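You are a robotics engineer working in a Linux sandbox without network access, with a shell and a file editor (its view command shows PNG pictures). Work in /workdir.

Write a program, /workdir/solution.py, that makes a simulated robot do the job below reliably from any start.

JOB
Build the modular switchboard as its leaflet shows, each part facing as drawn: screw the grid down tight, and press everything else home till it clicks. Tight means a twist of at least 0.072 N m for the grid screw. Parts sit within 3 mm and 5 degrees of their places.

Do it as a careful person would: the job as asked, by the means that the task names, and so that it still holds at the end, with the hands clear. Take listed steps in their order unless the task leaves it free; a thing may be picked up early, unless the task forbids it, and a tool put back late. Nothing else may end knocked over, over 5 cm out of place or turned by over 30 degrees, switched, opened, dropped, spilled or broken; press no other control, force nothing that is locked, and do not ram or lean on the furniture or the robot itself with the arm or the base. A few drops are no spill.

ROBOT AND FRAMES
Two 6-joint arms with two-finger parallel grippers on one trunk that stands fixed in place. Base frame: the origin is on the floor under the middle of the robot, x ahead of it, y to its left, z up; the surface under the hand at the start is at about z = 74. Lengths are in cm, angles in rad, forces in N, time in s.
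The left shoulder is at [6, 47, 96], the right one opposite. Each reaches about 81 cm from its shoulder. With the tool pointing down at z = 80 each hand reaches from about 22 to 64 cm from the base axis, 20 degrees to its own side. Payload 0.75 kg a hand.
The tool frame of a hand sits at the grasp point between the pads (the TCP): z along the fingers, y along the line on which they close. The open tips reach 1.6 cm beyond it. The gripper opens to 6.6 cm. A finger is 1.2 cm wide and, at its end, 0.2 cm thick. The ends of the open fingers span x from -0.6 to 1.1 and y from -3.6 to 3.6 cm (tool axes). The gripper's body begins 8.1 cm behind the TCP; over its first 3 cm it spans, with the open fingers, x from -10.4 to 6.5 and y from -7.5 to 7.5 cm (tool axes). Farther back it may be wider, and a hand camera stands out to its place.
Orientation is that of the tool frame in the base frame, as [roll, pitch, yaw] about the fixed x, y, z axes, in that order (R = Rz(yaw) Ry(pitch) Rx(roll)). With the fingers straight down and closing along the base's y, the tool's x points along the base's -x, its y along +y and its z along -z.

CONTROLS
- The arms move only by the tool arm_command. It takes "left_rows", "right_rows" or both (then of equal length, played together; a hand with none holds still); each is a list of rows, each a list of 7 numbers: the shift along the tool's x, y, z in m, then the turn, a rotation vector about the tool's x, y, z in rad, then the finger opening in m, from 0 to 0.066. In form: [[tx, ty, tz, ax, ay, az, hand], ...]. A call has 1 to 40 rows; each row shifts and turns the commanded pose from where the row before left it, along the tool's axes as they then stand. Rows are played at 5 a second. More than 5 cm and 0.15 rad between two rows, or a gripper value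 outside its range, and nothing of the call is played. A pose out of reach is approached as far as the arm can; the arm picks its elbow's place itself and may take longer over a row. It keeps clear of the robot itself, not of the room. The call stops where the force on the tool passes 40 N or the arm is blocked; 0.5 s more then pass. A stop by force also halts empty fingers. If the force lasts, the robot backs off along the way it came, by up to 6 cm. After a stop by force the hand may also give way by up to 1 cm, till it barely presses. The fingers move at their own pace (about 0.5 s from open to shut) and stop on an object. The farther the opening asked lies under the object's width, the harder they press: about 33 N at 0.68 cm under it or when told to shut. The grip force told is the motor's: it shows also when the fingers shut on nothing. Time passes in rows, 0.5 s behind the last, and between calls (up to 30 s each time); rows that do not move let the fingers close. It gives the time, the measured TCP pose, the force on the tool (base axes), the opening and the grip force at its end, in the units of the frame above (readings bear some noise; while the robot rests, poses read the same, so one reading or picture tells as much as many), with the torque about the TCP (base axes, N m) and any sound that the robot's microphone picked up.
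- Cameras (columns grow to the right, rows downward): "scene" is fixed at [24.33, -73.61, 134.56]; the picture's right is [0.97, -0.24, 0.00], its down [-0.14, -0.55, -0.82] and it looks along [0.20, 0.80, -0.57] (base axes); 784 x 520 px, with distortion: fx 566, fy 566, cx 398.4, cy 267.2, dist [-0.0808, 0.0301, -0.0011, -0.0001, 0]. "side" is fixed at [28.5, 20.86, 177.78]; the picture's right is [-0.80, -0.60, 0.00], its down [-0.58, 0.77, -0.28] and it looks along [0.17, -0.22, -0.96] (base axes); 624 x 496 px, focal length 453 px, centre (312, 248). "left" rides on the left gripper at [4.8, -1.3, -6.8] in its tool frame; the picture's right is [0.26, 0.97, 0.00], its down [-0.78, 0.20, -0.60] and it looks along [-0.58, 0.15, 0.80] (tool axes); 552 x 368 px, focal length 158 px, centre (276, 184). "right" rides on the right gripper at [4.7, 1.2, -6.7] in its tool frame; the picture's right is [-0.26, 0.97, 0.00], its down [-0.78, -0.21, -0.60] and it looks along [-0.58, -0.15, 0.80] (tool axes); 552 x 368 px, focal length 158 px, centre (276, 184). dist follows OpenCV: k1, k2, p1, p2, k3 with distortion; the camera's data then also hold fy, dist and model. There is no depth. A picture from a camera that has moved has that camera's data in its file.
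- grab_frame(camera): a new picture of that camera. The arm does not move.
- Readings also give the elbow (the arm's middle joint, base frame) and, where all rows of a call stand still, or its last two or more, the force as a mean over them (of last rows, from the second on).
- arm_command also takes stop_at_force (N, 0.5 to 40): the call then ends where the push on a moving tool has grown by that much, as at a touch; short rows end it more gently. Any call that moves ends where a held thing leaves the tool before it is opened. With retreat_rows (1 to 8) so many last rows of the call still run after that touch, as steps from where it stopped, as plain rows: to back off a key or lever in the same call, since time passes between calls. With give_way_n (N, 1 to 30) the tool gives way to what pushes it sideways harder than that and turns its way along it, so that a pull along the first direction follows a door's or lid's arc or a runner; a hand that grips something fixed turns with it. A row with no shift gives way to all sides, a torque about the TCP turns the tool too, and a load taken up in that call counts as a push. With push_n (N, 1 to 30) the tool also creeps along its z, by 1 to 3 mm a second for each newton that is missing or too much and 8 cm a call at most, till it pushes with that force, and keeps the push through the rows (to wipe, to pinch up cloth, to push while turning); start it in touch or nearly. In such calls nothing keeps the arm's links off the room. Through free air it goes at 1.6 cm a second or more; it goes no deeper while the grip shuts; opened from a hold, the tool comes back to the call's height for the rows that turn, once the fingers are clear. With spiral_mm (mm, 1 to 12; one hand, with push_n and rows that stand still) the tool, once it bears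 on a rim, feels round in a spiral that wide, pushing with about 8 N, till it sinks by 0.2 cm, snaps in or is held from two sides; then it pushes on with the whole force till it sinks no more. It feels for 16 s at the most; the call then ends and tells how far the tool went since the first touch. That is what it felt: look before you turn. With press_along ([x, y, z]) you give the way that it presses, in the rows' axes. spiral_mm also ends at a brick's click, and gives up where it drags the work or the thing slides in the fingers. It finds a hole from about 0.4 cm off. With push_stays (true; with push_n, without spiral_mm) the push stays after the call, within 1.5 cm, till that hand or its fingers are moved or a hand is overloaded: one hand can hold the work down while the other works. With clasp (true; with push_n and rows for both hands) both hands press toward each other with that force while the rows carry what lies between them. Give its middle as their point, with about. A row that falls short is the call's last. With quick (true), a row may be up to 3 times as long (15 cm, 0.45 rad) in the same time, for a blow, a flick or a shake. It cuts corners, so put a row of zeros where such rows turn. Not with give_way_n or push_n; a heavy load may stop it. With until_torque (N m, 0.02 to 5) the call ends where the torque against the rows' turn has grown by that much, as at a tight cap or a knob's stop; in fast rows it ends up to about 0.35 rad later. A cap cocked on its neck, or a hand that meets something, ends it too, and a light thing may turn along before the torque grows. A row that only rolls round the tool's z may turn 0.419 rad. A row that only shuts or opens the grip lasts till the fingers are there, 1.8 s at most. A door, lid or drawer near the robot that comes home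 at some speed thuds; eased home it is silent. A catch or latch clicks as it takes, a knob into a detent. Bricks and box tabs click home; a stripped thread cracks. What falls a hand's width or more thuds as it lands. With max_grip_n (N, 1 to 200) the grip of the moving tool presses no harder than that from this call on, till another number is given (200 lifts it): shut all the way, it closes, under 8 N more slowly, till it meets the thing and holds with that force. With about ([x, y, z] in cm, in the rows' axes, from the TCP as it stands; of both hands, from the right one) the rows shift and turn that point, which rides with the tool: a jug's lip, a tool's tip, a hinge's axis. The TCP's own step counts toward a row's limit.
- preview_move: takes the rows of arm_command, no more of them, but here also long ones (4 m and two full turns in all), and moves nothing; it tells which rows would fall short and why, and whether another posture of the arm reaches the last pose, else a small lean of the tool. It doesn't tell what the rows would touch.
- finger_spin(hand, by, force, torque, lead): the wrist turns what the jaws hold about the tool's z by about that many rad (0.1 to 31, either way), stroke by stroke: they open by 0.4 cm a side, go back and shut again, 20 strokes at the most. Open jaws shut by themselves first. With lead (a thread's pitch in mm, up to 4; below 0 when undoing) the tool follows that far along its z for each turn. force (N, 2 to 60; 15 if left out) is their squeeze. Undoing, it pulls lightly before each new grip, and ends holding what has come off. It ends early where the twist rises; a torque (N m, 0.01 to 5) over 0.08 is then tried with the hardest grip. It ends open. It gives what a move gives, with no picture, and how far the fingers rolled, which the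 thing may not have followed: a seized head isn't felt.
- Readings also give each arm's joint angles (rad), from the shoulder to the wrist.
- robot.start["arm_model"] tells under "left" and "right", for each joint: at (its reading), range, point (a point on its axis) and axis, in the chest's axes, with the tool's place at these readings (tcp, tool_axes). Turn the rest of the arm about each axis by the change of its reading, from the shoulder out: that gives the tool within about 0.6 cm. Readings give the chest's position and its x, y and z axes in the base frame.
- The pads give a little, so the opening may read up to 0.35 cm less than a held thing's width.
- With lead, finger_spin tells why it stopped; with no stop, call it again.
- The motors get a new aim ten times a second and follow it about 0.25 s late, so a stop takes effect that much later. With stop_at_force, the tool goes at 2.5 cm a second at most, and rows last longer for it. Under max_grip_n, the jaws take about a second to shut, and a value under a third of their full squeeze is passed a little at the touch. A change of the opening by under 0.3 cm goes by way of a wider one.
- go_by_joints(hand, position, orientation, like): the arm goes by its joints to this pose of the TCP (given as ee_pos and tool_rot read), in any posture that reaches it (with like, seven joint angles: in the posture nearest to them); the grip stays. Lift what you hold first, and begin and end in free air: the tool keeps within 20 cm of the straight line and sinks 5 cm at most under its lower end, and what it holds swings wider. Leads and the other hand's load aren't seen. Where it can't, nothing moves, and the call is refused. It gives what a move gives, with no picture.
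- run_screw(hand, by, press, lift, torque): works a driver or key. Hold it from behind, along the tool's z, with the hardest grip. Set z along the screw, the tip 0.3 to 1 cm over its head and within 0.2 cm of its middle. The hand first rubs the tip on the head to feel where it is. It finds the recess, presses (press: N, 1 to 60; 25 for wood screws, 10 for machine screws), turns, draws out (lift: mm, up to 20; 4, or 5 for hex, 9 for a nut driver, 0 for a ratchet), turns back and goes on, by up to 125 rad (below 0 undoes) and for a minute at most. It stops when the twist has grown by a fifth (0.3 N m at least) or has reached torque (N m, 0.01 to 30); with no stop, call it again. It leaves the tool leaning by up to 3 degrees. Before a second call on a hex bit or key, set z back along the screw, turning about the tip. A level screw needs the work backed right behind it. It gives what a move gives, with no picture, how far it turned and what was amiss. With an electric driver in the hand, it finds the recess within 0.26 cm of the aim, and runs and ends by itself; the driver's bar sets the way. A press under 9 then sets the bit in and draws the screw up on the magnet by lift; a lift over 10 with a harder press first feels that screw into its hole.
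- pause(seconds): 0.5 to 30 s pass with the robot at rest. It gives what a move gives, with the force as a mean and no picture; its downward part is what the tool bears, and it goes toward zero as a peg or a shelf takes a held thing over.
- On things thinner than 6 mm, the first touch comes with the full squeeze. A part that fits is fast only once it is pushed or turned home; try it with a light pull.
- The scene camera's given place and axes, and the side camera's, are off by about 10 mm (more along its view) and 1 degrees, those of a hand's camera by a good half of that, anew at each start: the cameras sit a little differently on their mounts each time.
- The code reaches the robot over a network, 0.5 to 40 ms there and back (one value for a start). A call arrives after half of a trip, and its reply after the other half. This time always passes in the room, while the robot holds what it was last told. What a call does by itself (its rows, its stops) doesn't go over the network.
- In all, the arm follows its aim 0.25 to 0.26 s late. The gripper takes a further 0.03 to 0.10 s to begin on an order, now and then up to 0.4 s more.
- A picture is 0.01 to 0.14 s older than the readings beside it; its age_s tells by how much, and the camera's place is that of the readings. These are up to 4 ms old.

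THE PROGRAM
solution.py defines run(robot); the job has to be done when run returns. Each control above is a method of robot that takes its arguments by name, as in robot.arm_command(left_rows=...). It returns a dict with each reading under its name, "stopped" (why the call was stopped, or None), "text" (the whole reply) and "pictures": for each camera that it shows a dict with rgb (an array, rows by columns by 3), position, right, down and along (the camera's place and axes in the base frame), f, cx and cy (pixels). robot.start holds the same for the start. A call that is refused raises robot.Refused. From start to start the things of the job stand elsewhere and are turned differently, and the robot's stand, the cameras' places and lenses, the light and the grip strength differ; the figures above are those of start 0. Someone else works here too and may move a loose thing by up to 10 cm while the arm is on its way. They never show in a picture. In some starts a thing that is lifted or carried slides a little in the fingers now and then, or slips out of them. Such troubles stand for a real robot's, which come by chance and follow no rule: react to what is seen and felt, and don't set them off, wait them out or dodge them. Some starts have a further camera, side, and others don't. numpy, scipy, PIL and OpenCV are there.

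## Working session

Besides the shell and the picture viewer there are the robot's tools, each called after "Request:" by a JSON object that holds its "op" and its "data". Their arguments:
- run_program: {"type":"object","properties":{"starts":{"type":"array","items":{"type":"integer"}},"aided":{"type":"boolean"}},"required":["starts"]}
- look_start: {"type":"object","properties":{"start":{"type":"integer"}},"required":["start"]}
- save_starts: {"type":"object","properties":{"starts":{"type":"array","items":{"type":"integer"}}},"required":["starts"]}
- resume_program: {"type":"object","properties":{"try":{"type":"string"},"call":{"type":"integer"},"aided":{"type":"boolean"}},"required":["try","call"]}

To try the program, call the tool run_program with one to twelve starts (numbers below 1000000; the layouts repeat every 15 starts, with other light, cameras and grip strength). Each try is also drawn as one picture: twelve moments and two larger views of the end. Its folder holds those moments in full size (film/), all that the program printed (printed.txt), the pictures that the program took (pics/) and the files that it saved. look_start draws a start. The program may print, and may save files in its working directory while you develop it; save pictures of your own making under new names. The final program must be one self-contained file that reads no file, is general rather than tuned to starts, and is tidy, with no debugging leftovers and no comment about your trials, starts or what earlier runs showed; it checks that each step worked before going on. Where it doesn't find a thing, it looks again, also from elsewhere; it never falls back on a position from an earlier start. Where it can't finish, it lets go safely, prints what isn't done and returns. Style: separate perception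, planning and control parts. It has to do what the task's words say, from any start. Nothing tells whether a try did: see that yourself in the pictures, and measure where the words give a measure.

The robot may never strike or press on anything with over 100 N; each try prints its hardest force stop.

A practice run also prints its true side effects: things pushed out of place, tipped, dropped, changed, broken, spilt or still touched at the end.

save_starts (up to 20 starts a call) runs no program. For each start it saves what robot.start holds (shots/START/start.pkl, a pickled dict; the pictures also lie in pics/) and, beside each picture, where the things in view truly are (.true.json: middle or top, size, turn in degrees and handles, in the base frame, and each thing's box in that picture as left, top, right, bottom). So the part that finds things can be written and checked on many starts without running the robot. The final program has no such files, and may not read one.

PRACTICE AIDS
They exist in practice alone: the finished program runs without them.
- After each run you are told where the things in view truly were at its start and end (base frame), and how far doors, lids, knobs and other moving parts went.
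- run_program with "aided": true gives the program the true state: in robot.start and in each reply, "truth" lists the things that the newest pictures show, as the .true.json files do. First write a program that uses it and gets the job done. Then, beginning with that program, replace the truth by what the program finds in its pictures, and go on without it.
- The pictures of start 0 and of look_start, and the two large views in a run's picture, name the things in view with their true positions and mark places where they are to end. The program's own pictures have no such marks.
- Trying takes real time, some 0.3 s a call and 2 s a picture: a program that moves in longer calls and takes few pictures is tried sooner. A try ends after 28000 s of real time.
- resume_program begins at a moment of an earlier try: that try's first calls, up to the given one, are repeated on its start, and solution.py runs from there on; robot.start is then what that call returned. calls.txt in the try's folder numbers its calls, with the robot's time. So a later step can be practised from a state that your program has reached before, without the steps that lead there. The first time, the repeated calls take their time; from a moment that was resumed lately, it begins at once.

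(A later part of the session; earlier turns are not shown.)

```bash
cd /workdir && sed -n 520,1030p src/f_job.py
```

```text
            target = shift(y=-0.08) @ target  # keeps its cap off the neighbour's
        if seat.kind is not COVER:
            self.lower(target, seat.release - 0.05, 0.1)
            for factor in (0.5, 1) if seat.kind is KNOB else (1, 1.8):
                if seat.force and self.sounds["snap"] == clicks and (factor <= 1 or self.height_over(target) > 0.45):
                    arm.push(factor * seat.force, 6)
                    say('push', dd(difference(arm.tool @ arm.load.pose, target)), arm.force)  #dbg

    def bring(self, seat):
        """Fetches a part for the seat; it changes hands or grasps on the mat where one grasp cannot do it."""
        for _ in range(10):
            parts = self.supply(seat.kind)
            part, carry = plan_carry(self.arms, parts, shift(z=seat.release) @ self.place_of(seat), self.things(), self.loose)
            if np.isinf(carry.cost):
                self.lose(part)
                raise Failure(f"no hand can take the {part.kind.name} where it lies")
            if part.kind is ROCKER and part.evidence < 8 and not part.inspected and tilt_of(part.pose) < 0.5:
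                self.inspect(part)
                continue
            say('PLAN', part.kind.name, pp(part.pose), carry.arm.side, carry.cost, carry.final or pp(carry.goal), 'tool', pp(part.pose @ carry.take @ FINGERS_DOWN), pp(carry.goal @ inverse(carry.held) @ FINGERS_DOWN))  #dbg
            if carry.final and part.kind.plate:
                self.use(carry.arm).opening = carry.opening
                self.travel(within_reach(carry.arm, shift(z=1.2) @ carry.goal @ inverse(carry.held)))
                self.sight_box()
                say('bearing', self.fit.found, self.fit.sought, pp(self.bearing @ self.place_of(seat)))  #dbg
            self.take(part, carry)
            if carry.final:
                twist = turn(yaw_of(inverse(self.place_of(seat)) @ carry.goal) * Z)
                if seat.kind is SCREW:
                    self.plant(seat, carry.goal)
                else:
                    self.insert(seat, twist)
                seat.part = self.let_go(carry.goal if seat.kind is SCREW else self.place_of(seat) @ twist)
                return self.built.append(seat.part)
            self.set_down(carry.goal)
        raise Failure(f"the {seat.kind.name} cannot be brought to its seat")

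    def offset_of(self, seat):
        """How far the part is seen to be off its seat. One that is not in it at all counts as loose again."""
        picture, _ = self.sight_box(seat.part)
        part, others = seat.part, [self.box, *self.parts(seat.part)]
        home = shift(z=seat.pose[2, 3] - part.pose[2, 3]) @ part.pose
        if length(self.arm.tool[:2, 3] - home[:2, 3]) > 3:
            self.view(apply(home, part.shape.high * Z), 13)
            picture, _ = self.sight_box(seat.part)
        fits = [locate([picture], Thing(part.shape, shift(z=rise) @ home), spread(0.08, 0.08, 0.3, 0.02, 0.02, 0.02),
                       (5, 3, 2), others) for rise in np.arange(0, seat.entry + 0.2, 0.45)]
        fit = max(fits, key=lambda fit: fit.share + 0.1 * (fit is fits[0]))
        say('offset', [(f.found, f.sought) for f in fits], dd(difference(fit.pose, home)))  #dbg
        if fit.share < 0.4:
            self.unseat(seat, None)
        if seat.kind is GRID and fit.pose[2, 3] < home[2, 3] + 0.2:
            part.pose = shift(*fit.pose[:2, 3], home[2, 3]) @ turn(yaw_of(fit.pose) * Z)
        return fit.pose, difference(fit.pose, home)

    def unseat(self, seat, pose):
        part, seat.part, seat.turned = seat.part, None, 0
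        self.built.remove(part)
        self.loose.append(part)
        if pose is None:
            self.lose(part)
        else:
            part.pose = pose
        raise Failure(f"the {seat.kind.name} does not sit in its place")

    def touch(self, part, rise):
        """Sets both fingertips on the middle of a part that stands this high over its seat. Gives the tool's pose."""
        top = apply(part.pose, part.kind.patches[0][2] * Z) + rise * Z
        arm, arm.opening, tool = plan_press(self.arms, part, top, self.things(part))
        self.use(arm)
        self.travel(within_reach(arm, shift(z=2) @ tool))
        tool = self.sight_box(part)[1] @ tool
        arm.go(shift(z=0.9) @ tool, 0.2)
        arm.settle(shift(z=0.9) @ tool)
        arm.go(shift(z=0.1) @ tool, 0.1)
        return tool

    def press(self, part, force, rise=0.0):
        self.touch(part, rise)  #final
        tool = self.touch(part, rise)  #dbg
        self.arm.push(force, 10)
        say('press', force, dd(difference(self.arm.tool, tool)), self.arm.force)  #dbg
        self.lift(2.5)

    def shuffle_in(self, seat):
        """Drags a plate that hangs on a rim with the fingertips till it drops in.

        The cover hangs by the end that has to move outwards, the grid by the end that has to move inwards.
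        """
        for attempt in range(7):
            pose, offset = self.offset_of(seat)
            if offset[2] + 6 * abs(offset[3:5]).sum() < seat.entry - 0.33:
                return
            if attempt == 6 or length(offset[:2]) + 10 * abs(offset[5]) > 0.8:
                self.unseat(seat, pose)
            way = np.sign(offset[0]) * (-1) ** (attempt + 1) * X
            if length(offset[3:5]) > 1.2 * DEG:
                way = unit(np.cross(Z, offset[3:])) * (1 if seat.kind is COVER else -1)
            tool = shift(z=-0.4) @ self.touch(seat.part, offset[2])
            self.arm.follow([shift(*step * way) @ tool for step in np.linspace(-0.05, 0.6 + 0.1 * attempt, 14)])
            say('drag', way, dd(difference(self.arm.tool, tool)), self.arm.force)  #dbg
            self.lift(2.5)

    def centre_grid(self):
        """Shifts the grid under its slack screws to the middle of the box; elsewhere the cover would jam the modules."""
        def misfit(offset):
            return (abs(offset[:2]) * [1, 0.8]).max() + 6 * abs(offset[5])

        for tolerance in (0.035, 0.04, 0.045, 0.05, 0.06):
            offset = self.sight_grid()
            if misfit(offset) < tolerance:
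                return
            carry = plan_direct(self.arms, GRID, self.grid.pose, [self.grid.pose], self.things(self.grid))
            arm, goal = self.use(carry.arm), self.grid.pose @ carry.take
            arm.opening = carry.opening
            self.travel(within_reach(arm, shift(z=2) @ goal))
            goal = self.sight_box()[1] @ goal
            arm.go(goal, 0.2)
            arm.settle(goal)
            bias, start = self.grid_offset([self.sight_box()[0]]) - offset, arm.tool
            arm.grip(carry.width - 0.4)
            for attempt in range(8):
                rest = self.grid_offset([self.sight_box()[0]]) - bias
                rest[1] = offset[1] + difference(arm.tool, start)[1]  # the box's ends hardly show from here
                if misfit(rest) < 0.015 + 0.003 * attempt:
                    break
                goal = nudged(goal, difference(arm.tool, goal) * [1, 1, 0, 0, 0, 1] - rest)
                arm.settle(goal, learn=False)
                say('nudge', dd(rest), dd(difference(arm.tool, start)), arm.force)  #dbg
            arm.grip(carry.opening)
            self.back_off()
        self.sight_grid()

    @property
    def all_latched(self):
        """Whether one more catch has been heard to take than to spring open since the last part was made fast."""
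        return self.sounds["snap"] > self.sounds["pop"]

    def press_round(self, latest):
        """Presses on all that may have sprung out of its catch, the nearest first, till that has clicked again.

        The knob is left out, as a push on it unlatches the regulator that bears it.
        """
        seats = [seat for seat in self.seats if seat.part and seat.force and seat.kind is not KNOB
                 and (seat.pose[2, 3] > FLOOR or self.grid is None)]
        seats.sort(key=lambda seat: length(seat.pose[:2, 3] - latest.pose[:2, 3]))
        for factor, seat in [(1, seats[0]), *((1.6, seat) for seat in seats * 2)]:
            if not self.all_latched:
                self.press(seat.part, factor * seat.force)

    def snap_home(self, seat):
        """Presses the part till it clicks, and then whatever was heard to spring out meanwhile."""
        for factor in (1, 1.7, 2.5):
            if self.all_latched or self.sounds["snap"] and seat.kind is KNOB:
                break
            pose, offset = self.offset_of(seat)
            if offset[2] > seat.entry - 0.15 or factor > 1 and offset[2] > 1.0:
                self.unseat(seat, pose)
            self.press(seat.part, factor * seat.force, max(offset[2] - 0.2, 0))
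        if self.sounds["pop"]:
            self.press_round(seat)
        pose, offset = self.offset_of(seat)
        if length(offset[:3]) > (0.6 if self.all_latched else 0.2):
            self.unseat(seat, pose)
        self.sounds.clear()

    def pinch(self, seat, grasp, force=200):
        """Shuts the fingers over a screw. Gives the width of what they hold."""
        arm = self.arm
        goal = self.sight_box(seat.part)[1] @ grasp
        arm.settle(shift(z=0.9) @ goal)
        for _ in range(5):
            arm.settle(goal, learn=False)
            if length(difference(arm.tool, goal)[:3] * [1, 1, 2]) < 0.12:
                break
        self.d = difference(arm.tool, goal)  #dbg
        arm.grip(0, max_grip_n=force)
        return arm.width

    def spin(self, seat, grasp, opening):
        """Turns a screw by one stroke of the wrist, the last ones with a light grip. Tells whether it was met."""
        arm, angle = self.arm, 0
        met = 0.6 < self.pinch(seat, grasp, 200 if seat.turned < THREAD / 2 else 9) < 1.05
        if met:
            before = arm.q[5]
            arm.roll(STROKE, until_torque=0.2)
            angle = abs(arm.q[5] - before)
            resists = arm.stopped or arm.width < EMPTY
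            seat.turned += max(angle, STROKE / 2) + 2 * STROKE * bool(resists and seat.turned > 0.7 * THREAD)
        say('stroke', self.d[:3], angle, bool(arm.stopped), 'w', arm.width, arm.force[2], arm.torque[2], screws_truth(self))  #dbg
        arm.grip(opening)
        self.lift(1.3)
        arm.roll(-angle)
        return met

    def start_thread(self, seat, grasp):
        """Gives a planted screw its first turns and a light pull. One that comes along is the hand's load again."""
        arm, screw = self.arm, seat.part
        if not sum(self.spin(seat, grasp, WIDE_PINCH) for _ in range(2)):
            self.unseat(seat, None)
        self.pinch(seat, grasp, 8)
        for goal in [shift(z=height) @ arm.tool for height in (1.1, 2.2)]:
            arm.settle(goal, learn=False)
            say('pull', dd(difference(arm.tool, goal)), arm.width, arm.force, screws_truth(self))  #dbg
            if arm.width < 2 * EMPTY or arm.tool[2, 3] < goal[2, 3] - 0.3:
                return arm.grip(SCREW_OPENING)
        self.built.remove(screw)
        screw.pose, seat.part, seat.turned = inverse(grasp) @ shift(z=0.8) @ seat.pose, None, 0
        arm.load, arm.purchase, arm.holds = screw, screw.pose, [screw.pose]
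        raise Failure("the screw does not take its thread")

    def run_down(self, seat):
        """Spins the screw in till the fingers shut on nothing just over its seated head, and leaves it slack."""
        arm, start = plan_turning(self.arms, [*seat.pose[:2, 3], GRID_TOP + 0.13])
        grasp, misses = start @ shift(-0.15), 0
        self.use(arm).opening = WIDE_PINCH if seat.turned < 3 * STROKE else SCREW_OPENING
        self.travel(within_reach(arm, shift(z=1.8) @ grasp))
        if seat.turned < 3 * STROKE:
            self.start_thread(seat, shift(z=BOX_TOP - GRID_TOP) @ grasp)
        for extra in range(0, 10, 2):
            while seat.turned < THREAD + extra * STROKE:
                misses = 0 if self.spin(seat, grasp, SCREW_OPENING) else misses + 1
                if misses > 5:
                    self.unseat(seat, None)
            proud = self.pinch(seat, shift(z=0.47) @ grasp) > 2 * EMPTY
            say('proud', arm.width, self.d[:3])  #dbg
            arm.grip(SCREW_OPENING)
            self.lift(1.0)
            if not proud:
                seat.part.pose = seat.pose
                arm.roll(SLACK)
                self.pinch(seat, start @ turn(SLACK * Z) @ shift(-0.15))
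                arm.roll(-SLACK, 0.15)
                say('slack', arm.width, screws_truth(self))  #dbg
                arm.grip(SCREW_OPENING)
                return self.lift(2.5)
        self.unseat(seat, seat.part.pose)

    def fasten(self, seat):
        if seat.kind.plate:
            self.shuffle_in(seat)
        if seat.force:
            self.snap_home(seat)
        if seat.kind is SCREW:
            self.run_down(seat)

    def install(self, seat):
        if seat.part is None:
            self.bring(seat)
        self.fasten(seat)
        seat.done = True

    def feel_down(self, place):
        """Lowers a load that hangs in the fingers in an unknown way till it touches the mat, and leaves it there."""
        arm = self.arm
        tool = place @ inverse(arm.load.pose)
        self.travel(within_reach(arm, shift(z=min(arm.load.shape.radius, 14)) @ tool))
        drop = -arm.tool[2, :3] * (apply(arm.tool, FINGERTIP)[2] - apply(place, arm.load.shape.corners())[:, 2].min() - 0.5)
        arm.play([np.r_[drop / 30, 0, 0, 0]] * 30, stop_at_force=12)
        self.loose.append(self.let_go(place))
        self.lose(self.loose[-1])


class Driving:
    """One hand turns a screw with the upright screwdriver while the other one's camera guides its tip."""

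    HOVER, PRESS = 0.8, -0.7  # the heights over the head at which the tip is aimed

    def __init__(self, workplace, seat):
        self.workplace, self.screw = workplace, seat.part
        self.arm, self.watcher = workplace.arms
        self.head = apply(seat.pose, SCREW.shape.high * Z)
        self.views = []  # the watcher's poses, each with a picture without the screwdriver

    def pose(self, heading, rise):
        return driving_pose(self.arm, self.arm.load.pose, self.head + rise * Z, heading)

    def picture_from(self, view):
        if length(difference(view, self.watcher.tool)) > 0.5:
            self.workplace.travel(view)
        return self.workplace.sight_box(self.screw)[0]

    def post_watcher(self):
        """Holds the screwdriver high over the screw while the watcher finds its places and sees the bare head."""
        workplace, arm = self.workplace, self.arm
        arm.move_joints(arm.calibration.joints(self.pose(0.6 * SWING[0], 11)))
        workplace.arm, workplace.keep_out = self.watcher, driving_room(arm, self.head)
        self.watcher.grip(0.5)
        views = plan_watching(self.watcher, self.watcher.picture(), self.head, [*workplace.things(), Thing(CLUTTER)])
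        self.views = [(view, self.picture_from(view)) for view in views]
        fit = locate([picture for _, picture in self.views], self.screw, spread(0.06, 0.06, 0.1, *[1e-3] * 3), (3, 2))
        self.head = apply(fit.pose, SCREW.shape.high * Z)
        say('head', self.head, fit.found, fit.sought, [np.round(p.eye - self.head) for _, p in self.views])  #dbg

    def aim(self, heading, rise):
        """Brings the tip over the head by sight. Gives the hold with which the arm has to reckon at this heading."""
        arm = self.arm
        for _ in range(8):
            goal = self.pose(heading, rise)
            arm.go(goal, 0.3)
            for _ in range(2):
                arm.settle(goal)
            self.views.reverse()
            sights = [(self.picture_from(view), background, arm.tool @ arm.load.pose) for view, background in self.views]
            expected = arm.tool @ arm.load.pose  #dbg
            seen = locate_driver(sights, 0.8 + 0.75 * rise)
            snap('obs', self.workplace, expected)  #dbg
            if seen is None:
                say('no tip')  #dbg
                rise = 2 * self.HOVER
                continue
            say('tip', heading, rise, dd(difference(seen, expected)), seen[:3, 3] - self.head, trace_blade.seen[1], self.workplace.fit.found, self.workplace.fit.sought)  #dbg
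            arm.load.pose = inverse(arm.tool) @ seen
            if rise == self.HOVER and length(seen[:2, 3] - self.head[:2]) < 0.5 and tilt_of(seen) < 0.03:
                return arm.load.pose
            rise = max(rise / 2, self.HOVER)
        raise Failure("the screwdriver's tip does not come over the screw")

    def swing(self, headings, rise, holds):
        """Swings the hand round the tip. Gives the twist that the arm reads at the end."""
        arm, poses = self.arm, []
        for heading in headings:
            share = (heading - SWING[0]) / (SWING[-1] - SWING[0])
            arm.load.pose = nudged(holds[0], share * difference(holds[-1], holds[0]))
            poses.append(self.pose(heading, rise))
        arm.follow(poses)
        return arm.twist_about(self.head)

    def stroke(self, holds, friction):
        """Sets the tip into the recess and turns in small steps till the screw is tight. Gives the twist at the end."""
        arm, width = self.arm, self.arm.width
        for _ in range(3):
            arm.settle(self.pose(SWING[0], 0.3))
            if length((arm.tool @ arm.load.pose)[:2, 3] - self.head[:2]) < 0.06:
                break
        arm.go(self.pose(SWING[0], self.PRESS), 0.04)
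        twists = [0, 0]
        for heading, free in zip(SWING[1:], friction):
            twists = [*twists[-2:], self.swing([heading], self.PRESS, holds) - free]
            say('  turn', heading, np.array(twists), (arm.tool @ arm.load.pose)[:3, 3] - self.head, arm.width, arm.force[2], screws_truth(self.workplace, True))  #dbg
            if np.mean(twists) > TIGHT or arm.width < width - 0.05:
                break
        slips = arm.width < width - 0.05
        twist = np.mean(twists[1:] if slips else twists)
        self.swing([min(heading + 0.03, SWING[0])], self.PRESS, holds)
        arm.go(shift(z=self.HOVER + 0.4) @ arm.tool, 0.06)
        if slips and twist < TIGHT:
            raise Failure("the screwdriver slips in the fingers")
        self.swing(SWING[SWING >= heading][::-1], self.HOVER, holds)
        return twist

    def tighten(self):
        """Gives the twist that the screw has taken, over what the arm's friction shows in a swing through the air."""
        self.post_watcher()
        first = self.aim(SWING[0], 3.2)
        friction = [self.swing([heading], self.HOVER, [first]) for heading in SWING[1:]]
        say('friction', np.array(friction))  #dbg
        friction = np.polyval(np.polyfit(SWING[1:], friction, 4), SWING[1:])
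        last = self.aim(SWING[-1], self.HOVER)
        self.swing(SWING[::-1], self.HOVER, [first, last])
        drift = None
        for _ in range(10):
            first = self.aim(SWING[0], self.HOVER)
            drift = difference(last, first) if drift is None else drift
            twist = self.stroke([first, nudged(first, drift)], friction)
            if twist > TIGHT:
                return twist
        raise Failure("the screw does not get tight")


class Job(Builder):
    """Goes through the leaflet's steps, and tries again where one of them fails."""

    def __init__(self, robot):
        super().__init__(robot)
        self.progress = 0

    def steps(self):
        """What is to be done, in words and as functions."""
        steps, screws = [("find the parts", self.survey)], [seat for seat in self.seats if seat.kind is SCREW]
        for seat in self.seats:
            steps.append((f"fit the {seat.kind.name}", functools.partial(self.install, seat)))
            if seat is screws[-1]:
                steps.append(("centre the grid", self.centre_grid))
                steps += [("tighten a grid screw", functools.partial(self.tighten, screw)) for screw in screws]
                steps.append(("put the screwdriver back", self.return_driver))
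        return steps

    def take_driver(self, holds):
        """Takes the screwdriver in the best of these holds. Tells whether any of them is possible."""
        driver, = self.supply(DRIVER)
        carry = plan_handling(self.arms[0], driver.pose, holds, self.things(driver))
        if np.isfinite(carry.cost):
            say('PLAN driver', carry.cost, driver.pose[:3, 3], carry.held[:3, 2:].T, carry.arm.calibration.joints(carry.goal @ carry.take))  #dbg
            driver.pose = carry.goal
            self.take(driver, carry)
        return np.isfinite(carry.cost)

    def raise_driver(self):
        """Takes the screwdriver across the fingers, by way of the empty rack where it lies far off, and stands it up."""
        arm = self.use(self.arms[0])
        if not arm.load and not self.take_driver(WORKING_HOLDS):
            if self.take_driver(FAR_HOLDS):
                self.set_down(*plan_laying(arm, [DRIVER_RELAY], self.things()))
            if not self.take_driver(WORKING_HOLDS):
                raise Failure("the hand cannot take the screwdriver where it lies")
        if arm.linkage.posture > 0:
            self.travel(arm.calibration.tool(arm.station(1.1)))
            arm.move_joints(arm.station(-0.6))
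        else:
            arm.go(within_reach(arm, shift(z=4) @ arm.tool), 0.4)

    def level_driver(self):
        """Sends the watching hand away and bends the other one's wrist down again."""
        arm = self.arms[0]
        if self.keep_out or arm.q[4] < 0.2:
            self.use(arm)
            self.keep_out = []
            if arm.q[4] < -0.4:
                self.lift(3)
            arm.move_joints(arm.station(-0.6))
            arm.move_joints(arm.station(1.1))

    def tighten(self, seat):
        self.raise_driver()
        print(f"A grid screw took a twist of {Driving(self, seat).tighten():.2f} N m.")

    def return_driver(self):
        """Lays the screwdriver back into its rest; by way of the empty rack, for another hold, where that is far off."""
        arm = self.arms[0]
        self.level_driver()
        for _ in range(3):
            if arm.load:
                self.check_hold(arm.picture())
                self.set_down(*plan_laying(arm, [self.driver_home, DRIVER_RELAY], self.things()))
                self.confirm(self.loose[-1], arm.picture())
            driver, = self.supply(DRIVER)
            if length(apply(driver.pose, [0 * Z, HANDLE * Z]) - apply(self.driver_home, [0 * Z, HANDLE * Z])).max() < 2.5:
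                return self.sight_grid()
            carry = plan_handling(arm, shift(z=0.35) @ self.driver_home, FAR_HOLDS, self.things(driver))
            if np.isinf(carry.cost) or not (self.take_driver([carry.held]) or self.take_driver(FAR_HOLDS)):
                break
        raise Failure("the screwdriver does not get back into its rest")

    def recover(self):
        """Frees the working hand after a step has failed."""
        for arm in self.arms:
            if arm.opening == 0:
                arm.grip(0 if arm.load else arm.width + 0.6)
            if arm.load and arm.width < EMPTY:
                self.lost.append(Part(arm.load.kind, arm.wake @ arm.load.pose))
                arm.load = None
        self.level_driver()
        arm = self.arm
        if arm and not arm.load:
            self.lift(np.clip(8 - apply(arm.tool, FINGERTIP)[2], 0, 4))
        if arm and arm.load:
            if arm.load.kind is DRIVER:
                place, fall = plan_laying(arm, [self.driver_home, DRIVER_RELAY], self.things())
            else:
                place, fall = plan_set_down(arm, self.things()), 0
            try:
                self.set_down(place, fall)
            except Failure:
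                if not arm.load or arm.width < EMPTY:
                    raise
                self.feel_down(place)

    def persist(self, step, attempts=8):
        for attempt in range(attempts):
            try:
                if attempt:
                    self.recover()
                return step()
            except Failure as failure:
                say('FAILURE', failure)  #dbg
                if attempt == attempts - 1:
                    raise

    def build(self):
        for _, step in self.steps():  #final
        for _, step in self.steps()[self.progress:]:  #dbg
            if not checkpoint(self): self.progress += 1; continue  #dbg
            self.persist(step)
            self.progress += 1

    def withdraw(self):
        """Puts down whatever is still held and takes the hand out of the way."""
        for step in (self.recover, self.recover, lambda: self.travel(self.arm.rest)) if self.arm else ():
            with contextlib.suppress(Failure):
                step()


def run(robot):
    job = Job(robot)  #final
    job = restored(robot) or Job(robot)  #dbg
    try:
        job.build()
        print("The switchboard is built.")
    except Failure as failure:
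        print(f"Stopped because {failure}. Not done: " + ", ".join(name for name, _ in job.steps()[job.progress:]))
    job.withdraw()
```

```bash
cd /workdir && cat src/e_control.py; cat dev/x_driver.py; cat dev/t20.py
```

```text
# ======================================================================================
# Control
# ======================================================================================


def camera_pose(shot):
    pose = shift(*shot["position"])
    pose[:3, :3] = Rotation.from_matrix(np.array([shot["right"], shot["down"], shot["along"]]).T).as_matrix()
    return pose


class Arm:
    """Moves one arm in the work frame, and makes up for the sag and the friction of its soft joints."""

    SAG = np.array([0, -11.2, -7.6, -7, -2.4, 0]) / 1000
    FRICTION = np.array([2, 4.5, 4, 3.3, 3.4, 3.2]) / 1000
    LOAD_FRICTION = np.array([0, 5.7, 4, 0, 2, 0]) / 1000

    def __init__(self, robot, side, on_reply):
        self.robot, self.side, self.on_reply = robot, side, on_reply
        self.linkage = Linkage(robot.start, side)
        self.read(robot.start)
        mount = inverse(self.linkage.pose(self.q)) @ camera_pose(robot.start["pictures"][side])
        self.calibration = Calibration(self.linkage, mount)
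        self.aim = self.q  # what the motors were last told; None where the robot has changed that by itself
        self.way = self.q[None]  # the joint angles along its latest move
        self.trim = np.zeros(6)
        self.opening = WIDEST
        self.load = None  # what the hand holds, placed in the tool's frame
        self.holds = []  # the poses in which to expect it there
        self.purchase = None  # the pose in which it was meant to be held

    def read(self, reply):
        pose = shift(*reply[self.side + "_ee_pos"])
        pose[:3, :3] = Rotation.from_euler("xyz", reply[self.side + "_tool_rot"]).as_matrix()
        self.linkage.posture = -1 if reply[self.side + "_joint angles"][5] < 0 else 1
        self.q = self.linkage.joints(pose)
        self.width = reply[self.side + "_width"]
        self.force, self.torque = (np.array(reply[self.side + name]) for name in ("_contact_force", "_ft_torque"))
        self.stopped = reply.get("stopped")
        self.reply = reply  #dbg

    @property
    def tool(self):
        return self.calibration.tool(self.q)

    @property
    def wake(self):
        """The tool's pose a moment before it came to rest."""
        return self.calibration.tool(self.way[max(length(self.way - self.q).argmin() - 2, 0)])

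    @property
    def rest(self):
        """A pose on the arm's own side, out of the other arm's way."""
        return self.calibration.base @ shift(*self.linkage.shoulder + [29, 0, 10]) @ FINGERS_DOWN

    def station(self, bend):
        """Joint angles with room for the wrist to bend up or down like this, on the way from the shoulder to the box."""
        outward = -apply(self.calibration.base, self.linkage.shoulder)
        return np.array([self.linkage.sense * np.arctan2(outward[1], outward[0]), 0, 2.06, 0, bend, 0])

    @property
    def slide(self):
        """How far the load has slid out from between the pads."""
        return (apply(inverse(self.load.pose), PAD) - apply(inverse(self.purchase), PAD))[2]

    def twist_about(self, point):
        """The torque on the tool about the upright through the point, in N m."""
        return (self.torque + np.cross(self.tool[:3, 3] - point, self.force) / 100)[2]

    def body(self):
        """Points on the hand and on what it holds, with their margins."""
        points, margins = hand_points(max(self.width, self.opening), self.calibration.mount)
        if self.load:
            held = apply(self.load.pose, self.load.shape.surface())
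            points, margins = np.r_[points, held], np.r_[margins, np.zeros(len(held))]
        return points, margins

    def aims(self, joints):
        """The aims that draw the joints through these angles; the first one only takes up the slack."""
        at, aims = self.q, []
        for q in joints:
            levers = self.linkage.weight_levers(q)
            pull = np.clip((q - at) / 0.001, -1, 1)
            lead = self.trim + self.SAG * levers + pull * (self.FRICTION + self.LOAD_FRICTION * abs(levers))
            aims += [q + lead] if aims else [at + lead, q + lead]
            at = np.where(abs(pull) < 1, at, q)
        return aims

    def play(self, steps, **options):
        """Sends rows for these steps in the tool's axes."""
        rows = [[*np.round(np.divide(step, [100, 100, 100, 1, 1, 1]), 7).tolist(), self.opening / 100] for step in steps]
        for first in range(0, len(rows), 40):
            try:
                self.on_reply(self.robot.arm_command(**{self.side + "_rows": rows[first:first + 40]}, **options))
            except self.robot.Refused as refusal:
                self.aim = None
                raise Failure("the robot refused a move") from refusal
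            if self.stopped or "push_n" in options:
                self.aim = None
                return

    def follow(self, tools):
        """Runs through the tool poses, one in each row."""
        self.follow_joints(self.calibration.joints(np.array(tools)))

    def follow_joints(self, joints):
        if self.aim is None:
            self.settle(self.tool, learn=False)
        aims, steps = self.aims(joints), []
        for before, after in itertools.pairwise(map(self.linkage.pose, [self.aim, *aims])):
            step = difference(inverse(before) @ after, shift())
            count = int(max(length(step[:3]) / 4.9, length(step[3:]) / 0.149)) + 1
            steps += [np.r_[apply(turn(-step[3:] * i / count), step[:3]), step[3:]] / count for i in range(count)]
        self.aim, self.way = aims[-1], np.array([self.q, *joints])
        self.play(steps)
        if self.stopped:
            raise Failure("the arm was stopped on its way")

    def settle(self, goal, learn=True):
        """Goes the last millimetres to a pose, by an aim that does not build on earlier ones."""
        aim = self.aims([self.calibration.joints(goal)])[-1]
        pose = self.linkage.pose(aim)
        try:
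            self.on_reply(self.robot.go_by_joints(hand=self.side, position=pose[:3, 3].tolist(),
                                                  orientation=Rotation.from_matrix(pose[:3, :3]).as_euler("xyz").tolist(),
                                                  like=np.insert(aim, 2, 0).tolist()))
            self.aim = self.q if self.stopped else aim
        except self.robot.Refused:
            self.aim = self.q if self.aim is None else self.aim
            self.follow([goal])
        if learn and length(goal[:3, 3] - self.tool[:3, 3]) < 0.4:
            self.trim = np.clip(self.trim + 0.15 * (self.calibration.joints(goal) - self.q), -0.008, 0.008)

    def insist(self, goal):
        """Settles at a pose; where the tool stops short of it, it is aimed past it."""
        self.settle(goal)
        aim = goal
        for _ in range(2):
            if 0.15 < length(goal[:3, 3] - self.tool[:3, 3]) < 0.7:
                aim = nudged(aim, 0.7 * difference(goal, self.tool))
                self.settle(aim, learn=False)

    def go(self, goal, pace=1.0):
        self.follow(sweep(self, self.tool, goal, pace))

    def travel(self, goal, things):
        self.follow(route(self, goal, things))
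        self.settle(goal)

    def move_joints(self, goal):
        """Turns all joints evenly to these angles."""
        self.follow_joints(np.linspace(self.q, goal, int(abs(goal - self.q).max() / 0.09) + 2)[1:])

    def grip(self, opening, rows=3, **options):
        self.opening = float(np.clip(opening, 0, WIDEST))
        self.play(np.zeros((rows, 6)), **options)

    def push(self, force, rows, **options):
        """Presses straight down."""
        self.play(np.zeros((rows, 6)), push_n=force, press_along=(-self.tool[2, :3]).tolist(), **options)

    def roll(self, angle, rate=0.4, **options):
        """Turns the last joint alone."""
        if self.aim is None:
            self.settle(self.tool, learn=False)
        count = int(abs(angle) / rate) + 1
        self.aim = self.aim + self.linkage.sense * angle * np.eye(6)[5]
        self.play([np.eye(6)[5] * angle / count] * count, **options)

    def picture(self):
        shot = self.robot.grab_frame(camera=self.side)["pictures"][self.side]
        return Picture(shot, self.q, self.width, self.calibration.mount, self.calibration.camera(self.q)[0])
def experiment(robot):
    J=Job(robot);J.persist(J.survey);J.persist(lambda:J.install(J.seats[2]))
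    for k in range(2):
        say('ROUND',k);J.persist(J.raise_driver);J.persist(J.return_driver);say('back',pp(J.loose[-1].pose))
from dev.S import *
import dev.S as S
S._SAY[0]=''
for b in sorted(set(BOXES.values())):
    J=builder(22);arm,eye=J.arms
    for a in J.arms: a.calibration.values[12:14]+=np.array(b)-BOXES[7]
    J.loose=[p for p in J.loose if p.kind is not GRID];J.built=[Part(GRID,J.seats[2].pose)]
    home=shift(15.25,5.8)@DRIVER_LYING;print(b,end=' ')
    def show(c): 
        if np.isinf(c.cost): return 'none'
        T=c.goal@c.take;return f'c{c.cost:.0f} s{strain(arm,T):.1f} d{1.63-apply(c.held,HANDLE*Z)[2]:.2f} p{np.degrees(-np.arcsin(c.held[2,2])):.0f} r{np.degrees(np.arcsin(T[2,1])):.0f}'
    c=plan_handling(arm,home,WORKING_HOLDS,J.things());print(show(c),'|',show(plan_handling(arm,home,FAR_HOLDS,J.things())),'|',show(plan_handling(arm,DRIVER_RELAY,WORKING_HOLDS,J.things())))
    arm.load=Part(DRIVER,handle_holds([HANDLE],[8],[1.1])[0]);arm.linkage.posture=-1
    for y in (-9,9):
        head=np.array([0,y,5.]);q=arm.calibration.joints(np.array([driving_pose(arm,arm.load.pose,head+r*Z,h) for h,r in ((.84,0),(0,0),(0,11))]));J.arm=eye;eye.opening=eye.width=.5
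        try: V=plan_watching(eye,Picture(dict(rgb=np.zeros((368,552,3)),f=158,cx=276,cy=184),None,.5,eye.calibration.mount,shift()),head,J.things()+driving_room(arm,head)+[Thing(CLUTTER)])
        except Failure: V=[]
        R=[(v@eye.calibration.mount)[:3,3]-head for v in V]
        print('   ',y,'q2',q[:,2],'q4',q[:,4],[(int(length(r)),int(np.degrees(np.arctan2(r[1],r[0]))),int(np.degrees(np.arcsin(unit(r)[2])))) for r in R],[eye.calibration.joints(v)[3:].round(1).tolist() for v in V],end='')
        th=J.things()+driving_room(arm,head)+[Thing(CLUTTER)]
        for a,b in ((eye.rest,V[0]),(V[0],V[1]),(V[1],V[0]),(V[1],eye.rest),(V[0],eye.rest)) if V else ():
            eye.q=eye.calibration.joints(a)
            try: r=route(eye,b,th);print('',len(r),round(clearance(eye.body(),np.array(r),th).min(),1),end='')
            except Failure: print(' NOWAY',end='')
        print()
```

```bash
cd /workdir && sed -n 1,420p src/c_perception.py
```

```text
# ======================================================================================
# Perception
# ======================================================================================

TONES = np.array([[1 / 3] * 3, [1, 0, -1], [-0.5, 1, -0.5]]).T  # lightness, red over blue, green over both


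class Picture:
    """One picture of a hand camera, with the arm's state and the camera's pose in the work frame."""

    def __init__(self, shot, joints, opening, mount, camera):
        self.rgb = cv2.GaussianBlur(np.asarray(shot["rgb"], np.float32), (0, 0), 0.7)
        self.focal = shot["f"]
        self.middle = np.array([shot["cx"], shot["cy"]]) - 0.5
        self.size = np.array(self.rgb.shape[1::-1])
        self.joints, self.opening, self.mount, self.camera = joints, opening, mount, camera
        fingers = np.zeros(self.rgb.shape[:2], np.uint8)
        for corners in self.project(apply(self.tool, finger_corners(opening))):
            for piece in np.concatenate([corners[:-1], corners[1:]], 1):
                cv2.fillConvexPoly(fingers, cv2.convexHull(np.round(piece).astype(np.int32)), 1)
        self.fingers = cv2.dilate(fingers, np.ones((9, 9), np.uint8)) > 0

    @property
    def eye(self):
        return self.camera[:3, 3]

    @property
    def tool(self):
        return self.camera @ inverse(self.mount)

    def project(self, points):
        local = (points - self.eye) @ self.camera[:3, :3]
        return local[..., :2] / np.maximum(local[..., 2:], 0.02) * self.focal + self.middle

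    def shows(self, points):
        """Whether the points lie in the picture, and off the fingers or between them."""
        pixels, tool = self.project(points), self.tool
        inside = np.clip(pixels, 4, self.size - 5)
        between = (abs((points - tool[:3, 3]) @ tool[:3, :3]) < [4, self.opening / 2 + 0.25, 3]).all(-1)
        return (inside == pixels).all(-1) & (between | ~self.fingers[inside[..., 1].astype(int), inside[..., 0].astype(int)])

    def colours(self, pixels):
        flat = pixels.reshape(-1, 2).astype(np.float32)
        padded = np.resize(flat, (len(flat) // 1024 + 1, 1024, 2))
        values = cv2.remap(self.rgb, padded, None, cv2.INTER_LINEAR, borderMode=cv2.BORDER_REPLICATE)
        return values.reshape(-1, 3)[:len(flat)].reshape(pixels.shape[:-1] + (3,))

    def tones(self, points):
        return np.log(self.colours(self.project(points)) + 8) @ TONES

    def mat_tone(self):
        points = lattice(np.arange(MAT_X[0] + 0.7, MAT_X[1]), np.arange(MAT_Y[0] + 0.5, MAT_Y[1]), [0])
        points = points[self.shows(points)]
        points = points[~self.blocked(points, [Thing(BOX)], 0.3)]
        tones = self.tones(points[np.argsort(length(points - self.eye))])
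        tones = tones[tones[:, 1] < -0.15][:300]
        return np.median(tones, 0) if len(tones) > 10 else np.array([4.4, -0.35, 0.01])

    def blocked(self, points, things, margin=-0.03):
        hidden = np.zeros(len(points), bool)
        rays = unit(points - self.eye)
        for thing in things:
            near = ~hidden & (length(np.cross(rays, thing.pose[:3, 3] - self.eye)) < thing.shape.radius + 0.5)
            if near.any():
                hidden[near] = thing.meets(self.eye, points[near], margin) < 0.999
        return hidden


@dataclass
class Fit:
    pose: np.ndarray
    information: np.ndarray
    sought: int
    found: int
    contrast: float  # like found, but faint edges such as wood grain count for little

    @property
    def share(self):
        return self.found / max(self.sought, 1)

    @property
    def score(self):
        return self.contrast / (self.sought + 3)


def edge_points(picture, thing, others, spacing=6.0):
    """Points along the edges of the thing that the picture should show, and the edges' normals in it."""
    edges = apply(thing.pose, thing.shape.outline(apply(inverse(thing.pose), picture.eye)))
    along = edges[:, 1] - edges[:, 0]
    sight = edges.mean(1) - picture.eye
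    counts = np.minimum(length(np.cross(along, sight)) / length(sight) ** 2 * picture.focal / spacing + 0.85, 60)
    index = np.repeat(np.arange(len(edges)), counts.astype(int))
    fractions = (np.arange(len(index)) - np.searchsorted(index, index) + 0.8) / (counts.astype(int)[index] + 0.6)
    points = edges[index, 0] + fractions[:, None] * along[index]
    pixels = picture.project(points)
    tangents = unit(picture.project(points + 1e-3 * along[index]) - pixels)
    keep = picture.shows(points) & (length(points - picture.eye) < 55)
    keep[keep] = ~picture.blocked(points[keep], [thing, *others])
    return points[keep], tangents[keep, ::-1] * [-1, 1]


def nearest_edges(picture, pixels, normals, reach):
    """Where the colour changes most within reach of the pixels, along the normals, and by how much."""
    steps = np.arange(-reach - 1.5, reach + 1.6, 0.5)
    sideways = np.array([-2, -0.7, 0.7, 2])[:, None, None, None] * (normals[:, ::-1] * [-1, 1])[:, None]
    profile = picture.colours(pixels[:, None] + steps[:, None] * normals[:, None] + sideways).mean(0)
    change = length(profile[:, 2:] - profile[:, :-2])
    before, at, after, steps = change[:, :-2], change[:, 1:-1], change[:, 2:], steps[2:-2]
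    score = ((at >= before) & (at > after)) * np.sqrt(at) * np.exp(-0.5 * (steps / (0.6 * reach)) ** 2)
    best = np.arange(len(pixels)), score.argmax(1)
    bend = np.minimum(before[best] - 2 * at[best] + after[best], -1e-6)
    offsets = steps[best[1]] + np.clip(0.25 * (before[best] - after[best]) / bend, -0.5, 0.5)
    return pixels + offsets[:, None] * normals, at[best] * (score[best] > 0)


def fit_edges(sights, pose, covariance, reaches, others=()):
    """Moves a pose, within its covariance, till the edges of the things that ride on it match the pictures.

    Each sight is a picture with these things, placed relative to the pose; the others may hide them.
    """
    guess, stiffness = pose, np.linalg.inv(covariance)
    for reach in reaches:
        local, planes, depths, strengths = [], [], [], []
        for picture, things in sights:
            placed = [Thing(thing.shape, pose @ thing.pose) for thing in things]
            for thing in placed:
                points, normals = edge_points(picture, thing, [t for t in (*placed, *others) if t is not thing])
                pixels, strength = nearest_edges(picture, picture.project(points), normals, reach)
                view = inverse(picture.camera)[:3]
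                planes.append(np.c_[normals * picture.focal, ((picture.middle - pixels) * normals).sum(1)] @ view)
                depths.append(np.tile(view[2], (len(points), 1)))
                local.append(apply(inverse(pose), points))
                strengths.append(strength)
        local, planes, depths, strengths = map(np.concatenate, (local, planes, depths, strengths))
        for scale in np.maximum(reach * 0.5 ** np.arange(5), 0.2 * reach + 0.2):
            points = apply(pose, local)
            depth = np.maximum((points * depths[:, :3]).sum(1) + depths[:, 3], 0.1)
            misses = ((points * planes[:, :3]).sum(1) + planes[:, 3]) / depth
            slopes = np.c_[planes[:, :3], np.cross(points - pose[:3, 3], planes[:, :3])] / depth[:, None]
            weights = np.minimum(strengths / 8, 1) ** 2 / (1 + (misses / scale) ** 2) ** 2 / max(1, scale) ** 2
            information = slopes.T @ (slopes * weights[:, None])
            pull = slopes.T @ (weights * misses) + stiffness @ difference(pose, guess)
            pose = nudged(pose, -np.linalg.solve(information + stiffness, pull))
    contrast = strengths / (strengths + 10) @ np.exp(-0.5 * (misses / 0.8) ** 2)
    return Fit(pose, information, len(misses), int(((abs(misses) < 1) & (strengths > 3)).sum()), contrast)


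class Calibration:
    """Where one arm's tool and camera truly are, learnt from pictures of its fingers and of the bench."""

    OFFSETS, SAG, ORIGIN, MOUNT = slice(0, 6), slice(6, 12), slice(12, 15), slice(15, 21)
    PRIOR = np.array([0.04, 0.02, 0.02, 0.05, 0.05, 0.05] + [0.01] * 6 + [30, 30, 0.5] + [0.7] * 3 + [0.012] * 3)
    SCATTER = spread(0.05, 0.05, 0.05, 0.003, 0.003, 0.003)

    def __init__(self, linkage, given_mount):
        self.linkage, self.given_mount = linkage, given_mount
        self.guess = np.zeros(len(self.PRIOR))
        self.guess[self.ORIGIN] = 45, 0, MAT_HEIGHT
        self.values, self.covariance = self.guess.copy(), spread(*self.PRIOR)
        self.stiffness = np.linalg.inv(self.covariance)
        self.views = []

    @property
    def mount(self):
        return nudged(self.given_mount, self.values[self.MOUNT])

    @property
    def base(self):
        """The robot's base frame in the work frame."""
        return shift(*-self.values[self.ORIGIN])

    def error(self, q):
        return self.values[self.OFFSETS] + self.values[self.SAG] * self.linkage.weight_levers(q)

    def tool(self, q):
        return self.base @ self.linkage.pose(q + self.error(q))

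    def joints(self, tools):
        """What the motors read when the tool is at these poses of the work frame."""
        true = self.linkage.joints(inverse(self.base) @ tools)
        return true - self.error(true - self.error(true))

    def camera(self, q):
        """The camera's pose, and its step for a unit change of each calibration value."""
        tool, motion = self.linkage.motion(q + self.error(q))
        camera = tool @ self.mount
        motion = lever(camera[:3, 3] - tool[:3, 3]) @ motion
        return self.base @ camera, np.hstack([motion, motion * self.linkage.weight_levers(q), -np.eye(6, 3),
                                              np.kron(np.eye(2), tool[:3, :3])])

    def learn_mount(self, mount, information):
        known = np.linalg.inv(np.linalg.inv(information + np.eye(6)) + spread(*[0.015] * 3, *[0.002] * 3))
        block_of = self.MOUNT, self.MOUNT
        self.stiffness[block_of] = np.diag(self.PRIOR[self.MOUNT] ** -2) + known
        self.values[self.MOUNT] = self.guess[self.MOUNT] = difference(mount, self.given_mount)
        self.covariance = np.linalg.inv(self.stiffness)

    def learn_view(self, q, camera, information):
        self.views.append((q, camera, np.linalg.inv(np.linalg.inv(information + 1e-3 * np.eye(6)) + self.SCATTER)))
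        if len(self.views) > 60:
            del self.views[20]
        for _ in range(4 if len(self.views) < 12 else 1):
            stiffness, pull = self.stiffness.copy(), self.stiffness @ (self.guess - self.values)
            for joints, seen, weight in self.views:
                expected, slopes = self.camera(joints)
                miss = difference(seen, expected)
                if len(self.views) > 8:
                    weight = weight / np.sqrt(1 + miss @ weight @ miss / 12)
                stiffness += slopes.T @ weight @ slopes
                pull += slopes.T @ weight @ miss
            self.covariance = np.linalg.inv(stiffness)
            self.values = self.values + self.covariance @ pull

    def revise(self, pictures, things):
        """Learns anew from all these pictures, each fitted with the knowledge of all. Tells how well they fit."""
        fits = []
        for picture in pictures:
            picture.camera = self.camera(picture.joints)[0]
            fits.append(hunt_camera(picture, 4 * self.doubt(picture.joints), things))
            picture.camera = fits[-1].pose
        self.views = []
        for picture, fit in zip(pictures, fits):
            if fit.share > 0.75:
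                self.learn_view(picture.joints, fit.pose, fit.information)
        return np.median([fit.share for fit in fits])

    def doubt(self, q):
        """The covariance of the camera's pose."""
        slopes = self.camera(q)[1]
        return slopes @ self.covariance @ slopes.T + 2 * self.SCATTER


def locate(pictures, thing, covariance, reaches, others=()):
    """Fits the pose of one thing to the pictures."""
    return fit_edges([(picture, [Thing(thing.shape)]) for picture in pictures], thing.pose, covariance, reaches, others)


def locate_camera(sights, covariance, reaches, others=()):
    """Fits the pose of the camera, the same in all the sights, to things whose places are known."""
    camera = sights[0][0].camera
    riding = [(picture, [Thing(t.shape, inverse(camera) @ t.pose) for t in things]) for picture, things in sights]
    fit = fit_edges(riding, camera, covariance, reaches, others)
    return replace(fit, pose=camera @ inverse(fit.pose) @ camera)


def hunt_camera(picture, covariance, things, others=()):
    """Fits a camera whose pose is in wide doubt; each fit is tried again from where it would be one edge off."""
    expected = picture.camera
    blur = picture.focal * np.sqrt(np.trace(covariance[:3, :3]) / picture.eye[2] ** 2 + np.trace(covariance[3:, 3:]))
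    reaches = [reach for reach in (14, 9, 6, 4) if reach < 3 * blur] + [3, 2]
    best = locate_camera([(picture, things)], covariance, reaches, others)
    at_box = lever(BOX_TOP * Z - picture.eye)[:3]
    steps = covariance @ at_box.T @ np.linalg.inv(at_box @ covariance @ at_box.T + spread(0.05, 0.05, 0.1))
    for _ in range(4 if blur > 4 or best.share < 0.85 else 0):
        fits = [best]
        for step in np.r_[steps.T, -steps.T] * np.tile([1, 1, 1.5], 2)[:, None]:
            picture.camera = nudged(best.pose, step)
            fits.append(locate_camera([(picture, things)], covariance, (6, 4, 3, 2), others))
        best = max(fits, key=lambda fit: fit.score + 0.01 * (fit is best))
        if best is fits[0]:
            break
    picture.camera = expected
    return best


def place_camera(picture, covariance, things, others, load):
    """Fits the camera to near things, whose edges may lie close together or behind the load in the hand."""
    expected, best = picture.camera, None
    for x, y in ((0, 0), (0.25, 0), (-0.25, 0), (0, 0.25), (0, -0.25)):
        picture.camera = shift(x, y) @ expected
        for reaches, margin in (((6, 4, 3), 0.2), ((2, 2), 0.1)):
            held = [Thing(load.shape.grown(margin), picture.tool @ load.pose)] if load else []
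            fit = locate_camera([(picture, things)], covariance, reaches, others + held)
            picture.camera = fit.pose
        if best is None or fit.share > best.share + 0.03:
            best = fit
        if best.share > 0.92:
            break
    return best


def find_mount(pictures):
    """The camera's pose in the tool frame, from pictures of the dark fingers before a light wall."""
    given = pictures[0].mount
    offsets = lattice(*[np.linspace(-1.8, 1.8, 25)] * 3)
    contrast, sights = 0, []
    for picture in pictures:
        picture.camera = given
        picture.fingers[:] = False
        fingers = Thing(Shape(finger_edges(picture.opening, picture.eye)))
        points, normals = edge_points(picture, fingers, [], 12)
        cores = np.c_[0.3 + 0 * points[:, 0], np.sign(points[:, 1]) * (picture.opening / 2 + 0.55), 0 * points[:, 0]]
        normals *= np.sign(((picture.project(points) - picture.project(cores)) * normals).sum(1))[:, None]
        pixels = picture.project(points - offsets[:, None])
        for distance in (-5, -2, 2, 5):
            light = np.minimum(picture.colours(pixels + distance * normals).mean(-1), 130)
            contrast = contrast + np.sign(distance) * light.sum(1)
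        sights.append((picture, [fingers]))
    for picture in pictures:
        picture.camera = shift(*offsets[np.argmax(contrast)]) @ given
    return locate_camera(sights, spread(*Calibration.PRIOR[Calibration.MOUNT]), (8, 4, 2))


def find_box(picture):
    """The camera's pose in the work frame, from a picture whose camera is roughly placed over the mat."""
    cell = 0.5
    axis = np.arange(-50, 50, cell)
    points = lattice(axis, axis, [BOX_TOP - 1]).reshape(len(axis), len(axis), 3)
    rgb = picture.colours(picture.project(points)) + 10
    wood = np.clip((rgb[..., 0] - rgb[..., 2]) / (rgb[..., 0] + rgb[..., 2]) - 0.1, -0.25, 0.25) * picture.shows(points)
    near = np.arange(-18, 18.1, cell)
    candidates = []
    for yaw in np.arange(-16, 17, 4) * DEG:
        gap = (abs(apply(turn(-yaw * Z), lattice(near, near, [0]))[:, :2]) - [BOX_X, BOX_Y]).max(1)
        pattern = ((gap < 0.3) * 1.0 - 1.3 * ((gap > 0.3) & (gap < 4))).reshape(len(near), len(near))
        match = cv2.filter2D(wood, -1, pattern, borderType=cv2.BORDER_CONSTANT)
        x, y, _ = points.reshape(-1, 3)[match.argmax()]
        candidates.append((match.max(), turn(-yaw * Z) @ shift(-x, -y) @ picture.camera))
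    fits = []
    for _, camera in sorted(candidates, key=lambda candidate: -candidate[0])[:4]:
        about_box = lever(camera[:3, 3] - BOX_TOP * Z)
        covariance = about_box @ spread(2, 2, 2, 0.07, 0.07, 0.07) @ about_box.T
        for scale in (0.95, 1.0, 1.05):
            picture.camera = shift(*camera[:3, 3] * (scale - 1)) @ camera
            picture.camera = locate_camera([(picture, [Thing(BOX)])], covariance, (8, 5, 3)).pose
            fits.append(locate_camera([(picture, [Thing(BOX), Thing(BENCH)])], covariance, (6, 3, 2)))
    picture.camera = max(fits, key=lambda fit: fit.contrast).pose
    return hunt_camera(picture, covariance, [Thing(BOX), Thing(BENCH)])


def colour_miss(pictures, part, others):
    """How badly the colours of the part's patches match the pictures, from 0 to 1."""
    spots = np.array(part.kind.patches)
    points, normals = apply(part.pose, spots[:, :3]), spots[:, 3:6] @ part.pose[:3, :3].T
    upright = 1 - np.maximum(normals[:, 2:], 0)
    expected, tolerance = spots[:, 6:9] - upright * [0.9, 0, 0], spots[:, 9:] + upright * [0.3, 0.1, 0.02]
    misses, weights = np.zeros(len(spots)), np.zeros(len(spots))
    for picture in pictures:
        sight = picture.eye - points
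        weight = picture.shows(points) * np.maximum((unit(sight) * normals).sum(1) - 0.3, 0) * (20 / length(sight)) ** 3
        weight *= ~picture.blocked(points + 0.05 * normals, [part, *others])
        errors = picture.tones(points) - picture.mat_tone - expected
        hand_shadow = np.interp(length(sight).mean(), [9, 18], [0.9, 0.1])
        errors[:, 0] -= np.clip(weight @ errors[:, 0] / (weight.sum() + 1e-9), -hand_shadow, 0.1)
        squares = ((errors / tolerance) ** 2).sum(1)
        misses, weights = misses + weight * squares / (squares + 4), weights + weight
    counts = np.minimum(weights, 0.5 * weights.max()) * (1 - 0.7 * upright[:, 0])
    return float(counts @ (misses / (weights + 1e-9)) / counts.sum()) if counts.any() else 1.0


def rocker_evidence(pictures, part, others):
    """The log odds that a rocker's raised end, whose walls lie in shade, is where its pose has it."""
    evidence = 0.0
    for picture in pictures:
        side = np.sign(apply(inverse(part.pose), picture.eye)[1])
        xs = np.r_[np.linspace(1.0, 1.75, 6), -np.linspace(1.0, 1.75, 6)]
        wall, top = (apply(part.pose, lattice(xs, [side * y], [z])) for y, z in ((0.9, 3.65), (0.45, 3.77)))
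        foot, head, along = picture.project(apply(part.pose, [(1.4, 0, 3.5), (1.4, 0, 3.8), (0, 0, 3.5)]))
        width = abs(np.linalg.det([head - foot, unit(along - foot)]))
        if width > 0.7 and picture.shows(wall).all() and not picture.blocked(wall, others, 0.1).any():
            shade = (picture.tones(top) - picture.tones(wall))[:, 0] @ np.sign(xs) / 6
            evidence += np.clip(50 * (width - 0.4) * shade, -12, 12)
    return evidence


def arrow_evidence(pictures, part, others):
    """The log odds that the grid's yellow arrow points the way that its pose has it."""
    evidence = 0.0
    points = apply(part.pose, lattice([-0.42, 0.42], [-0.42, 0.42], [0.5]))
    for picture in pictures:
        if picture.shows(points).all() and not picture.blocked(points, others).any():
            evidence += np.clip(15 * picture.tones(points)[:, 1] @ [1, 1, -1, -1], -12, 12)
    return evidence


FACING_SIGNS = {ROCKER: rocker_evidence, GRID: arrow_evidence}
CELL = 0.125
WAYS = unit(np.concatenate([np.roll(lattice(*[np.tan(np.arange(-2, 3) * 18 * DEG)] * 2, [1]), i, 1) for i in range(3)]))
SURE, LIKELY = 0.7, 0.42  # the marks from which on a part counts as seen: anywhere, and where it was before


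def edge_field(pictures, low, high, height, things):
    """How edges run on a level plane where the pictures agree: complex numbers at twice their normals' angle."""
    rows, columns = np.ceil(np.subtract(high, low) / CELL / 4).astype(int)
    coarse = lattice(low[0] + CELL * (4 * np.arange(rows) + 1.5), low[1] + CELL * (4 * np.arange(columns) + 1.5), [height])
    plane = np.array([[0, CELL, low[0]], [CELL, 0, low[1]], [0, 0, height], [0, 0, 1]])
    size = 4 * columns, 4 * rows
    total, weights = np.zeros(size[::-1], np.complex64), 0.02
    for picture in pictures:
        distance = length(coarse - picture.eye)
        weight = picture.shows(coarse) * (distance < 36) * (picture.eye[2] - height) / distance * (15 / distance) ** 2
        weight[weight > 0] *= ~picture.blocked(coarse[weight > 0], things)
        if weight.max() > 0:
            lens = np.array([[picture.focal, 0, picture.middle[0]], [0, picture.focal, picture.middle[1]], Z])
            flat = cv2.warpPerspective(picture.rgb, lens @ inverse(picture.camera)[:3] @ plane, size,
                                       flags=cv2.WARP_INVERSE_MAP | cv2.INTER_LINEAR, borderMode=cv2.BORDER_REPLICATE)
            slopes = cv2.Scharr(flat, -1, 0, 1, scale=1 / 32) + 1j * cv2.Scharr(flat, -1, 1, 0, scale=1 / 32)
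            squares = np.einsum("ijk,ijk->ij", slopes, slopes)
            weight = cv2.resize(np.maximum(weight, 0).reshape(rows, columns).astype(np.float32), size)
            total += squares * (weight / (abs(squares) + 60))
            weights += weight
    return total / weights


def top_outline(shape, pose):
    """The main edges of a shape as seen from above: their height, and points and directions as complex numbers."""
    eye = apply(inverse(pose), 6 * shape.radius * Z)
    points, ways = [], []
    for start, end in shape.outline(eye):
        way = pose[:3, :3] @ (end - start)
        count = int(length(way[:2]) / 0.05)
        points += [start + (i + 0.5) / count * (end - start) for i in range(count)]
        ways += [unit(way[:2])] * count
    shown = ~shape.hides(eye, np.array(points))
    points, ways = apply(pose, points)[shown], np.array(ways)[shown]
    height = np.percentile(points[:, 2], 55, method="nearest")
    level = abs(points[:, 2] - height) < 0.3
    return round(height, 2), points[level, :2] @ [1, 1j], ways[level] @ [1, 1j]
```

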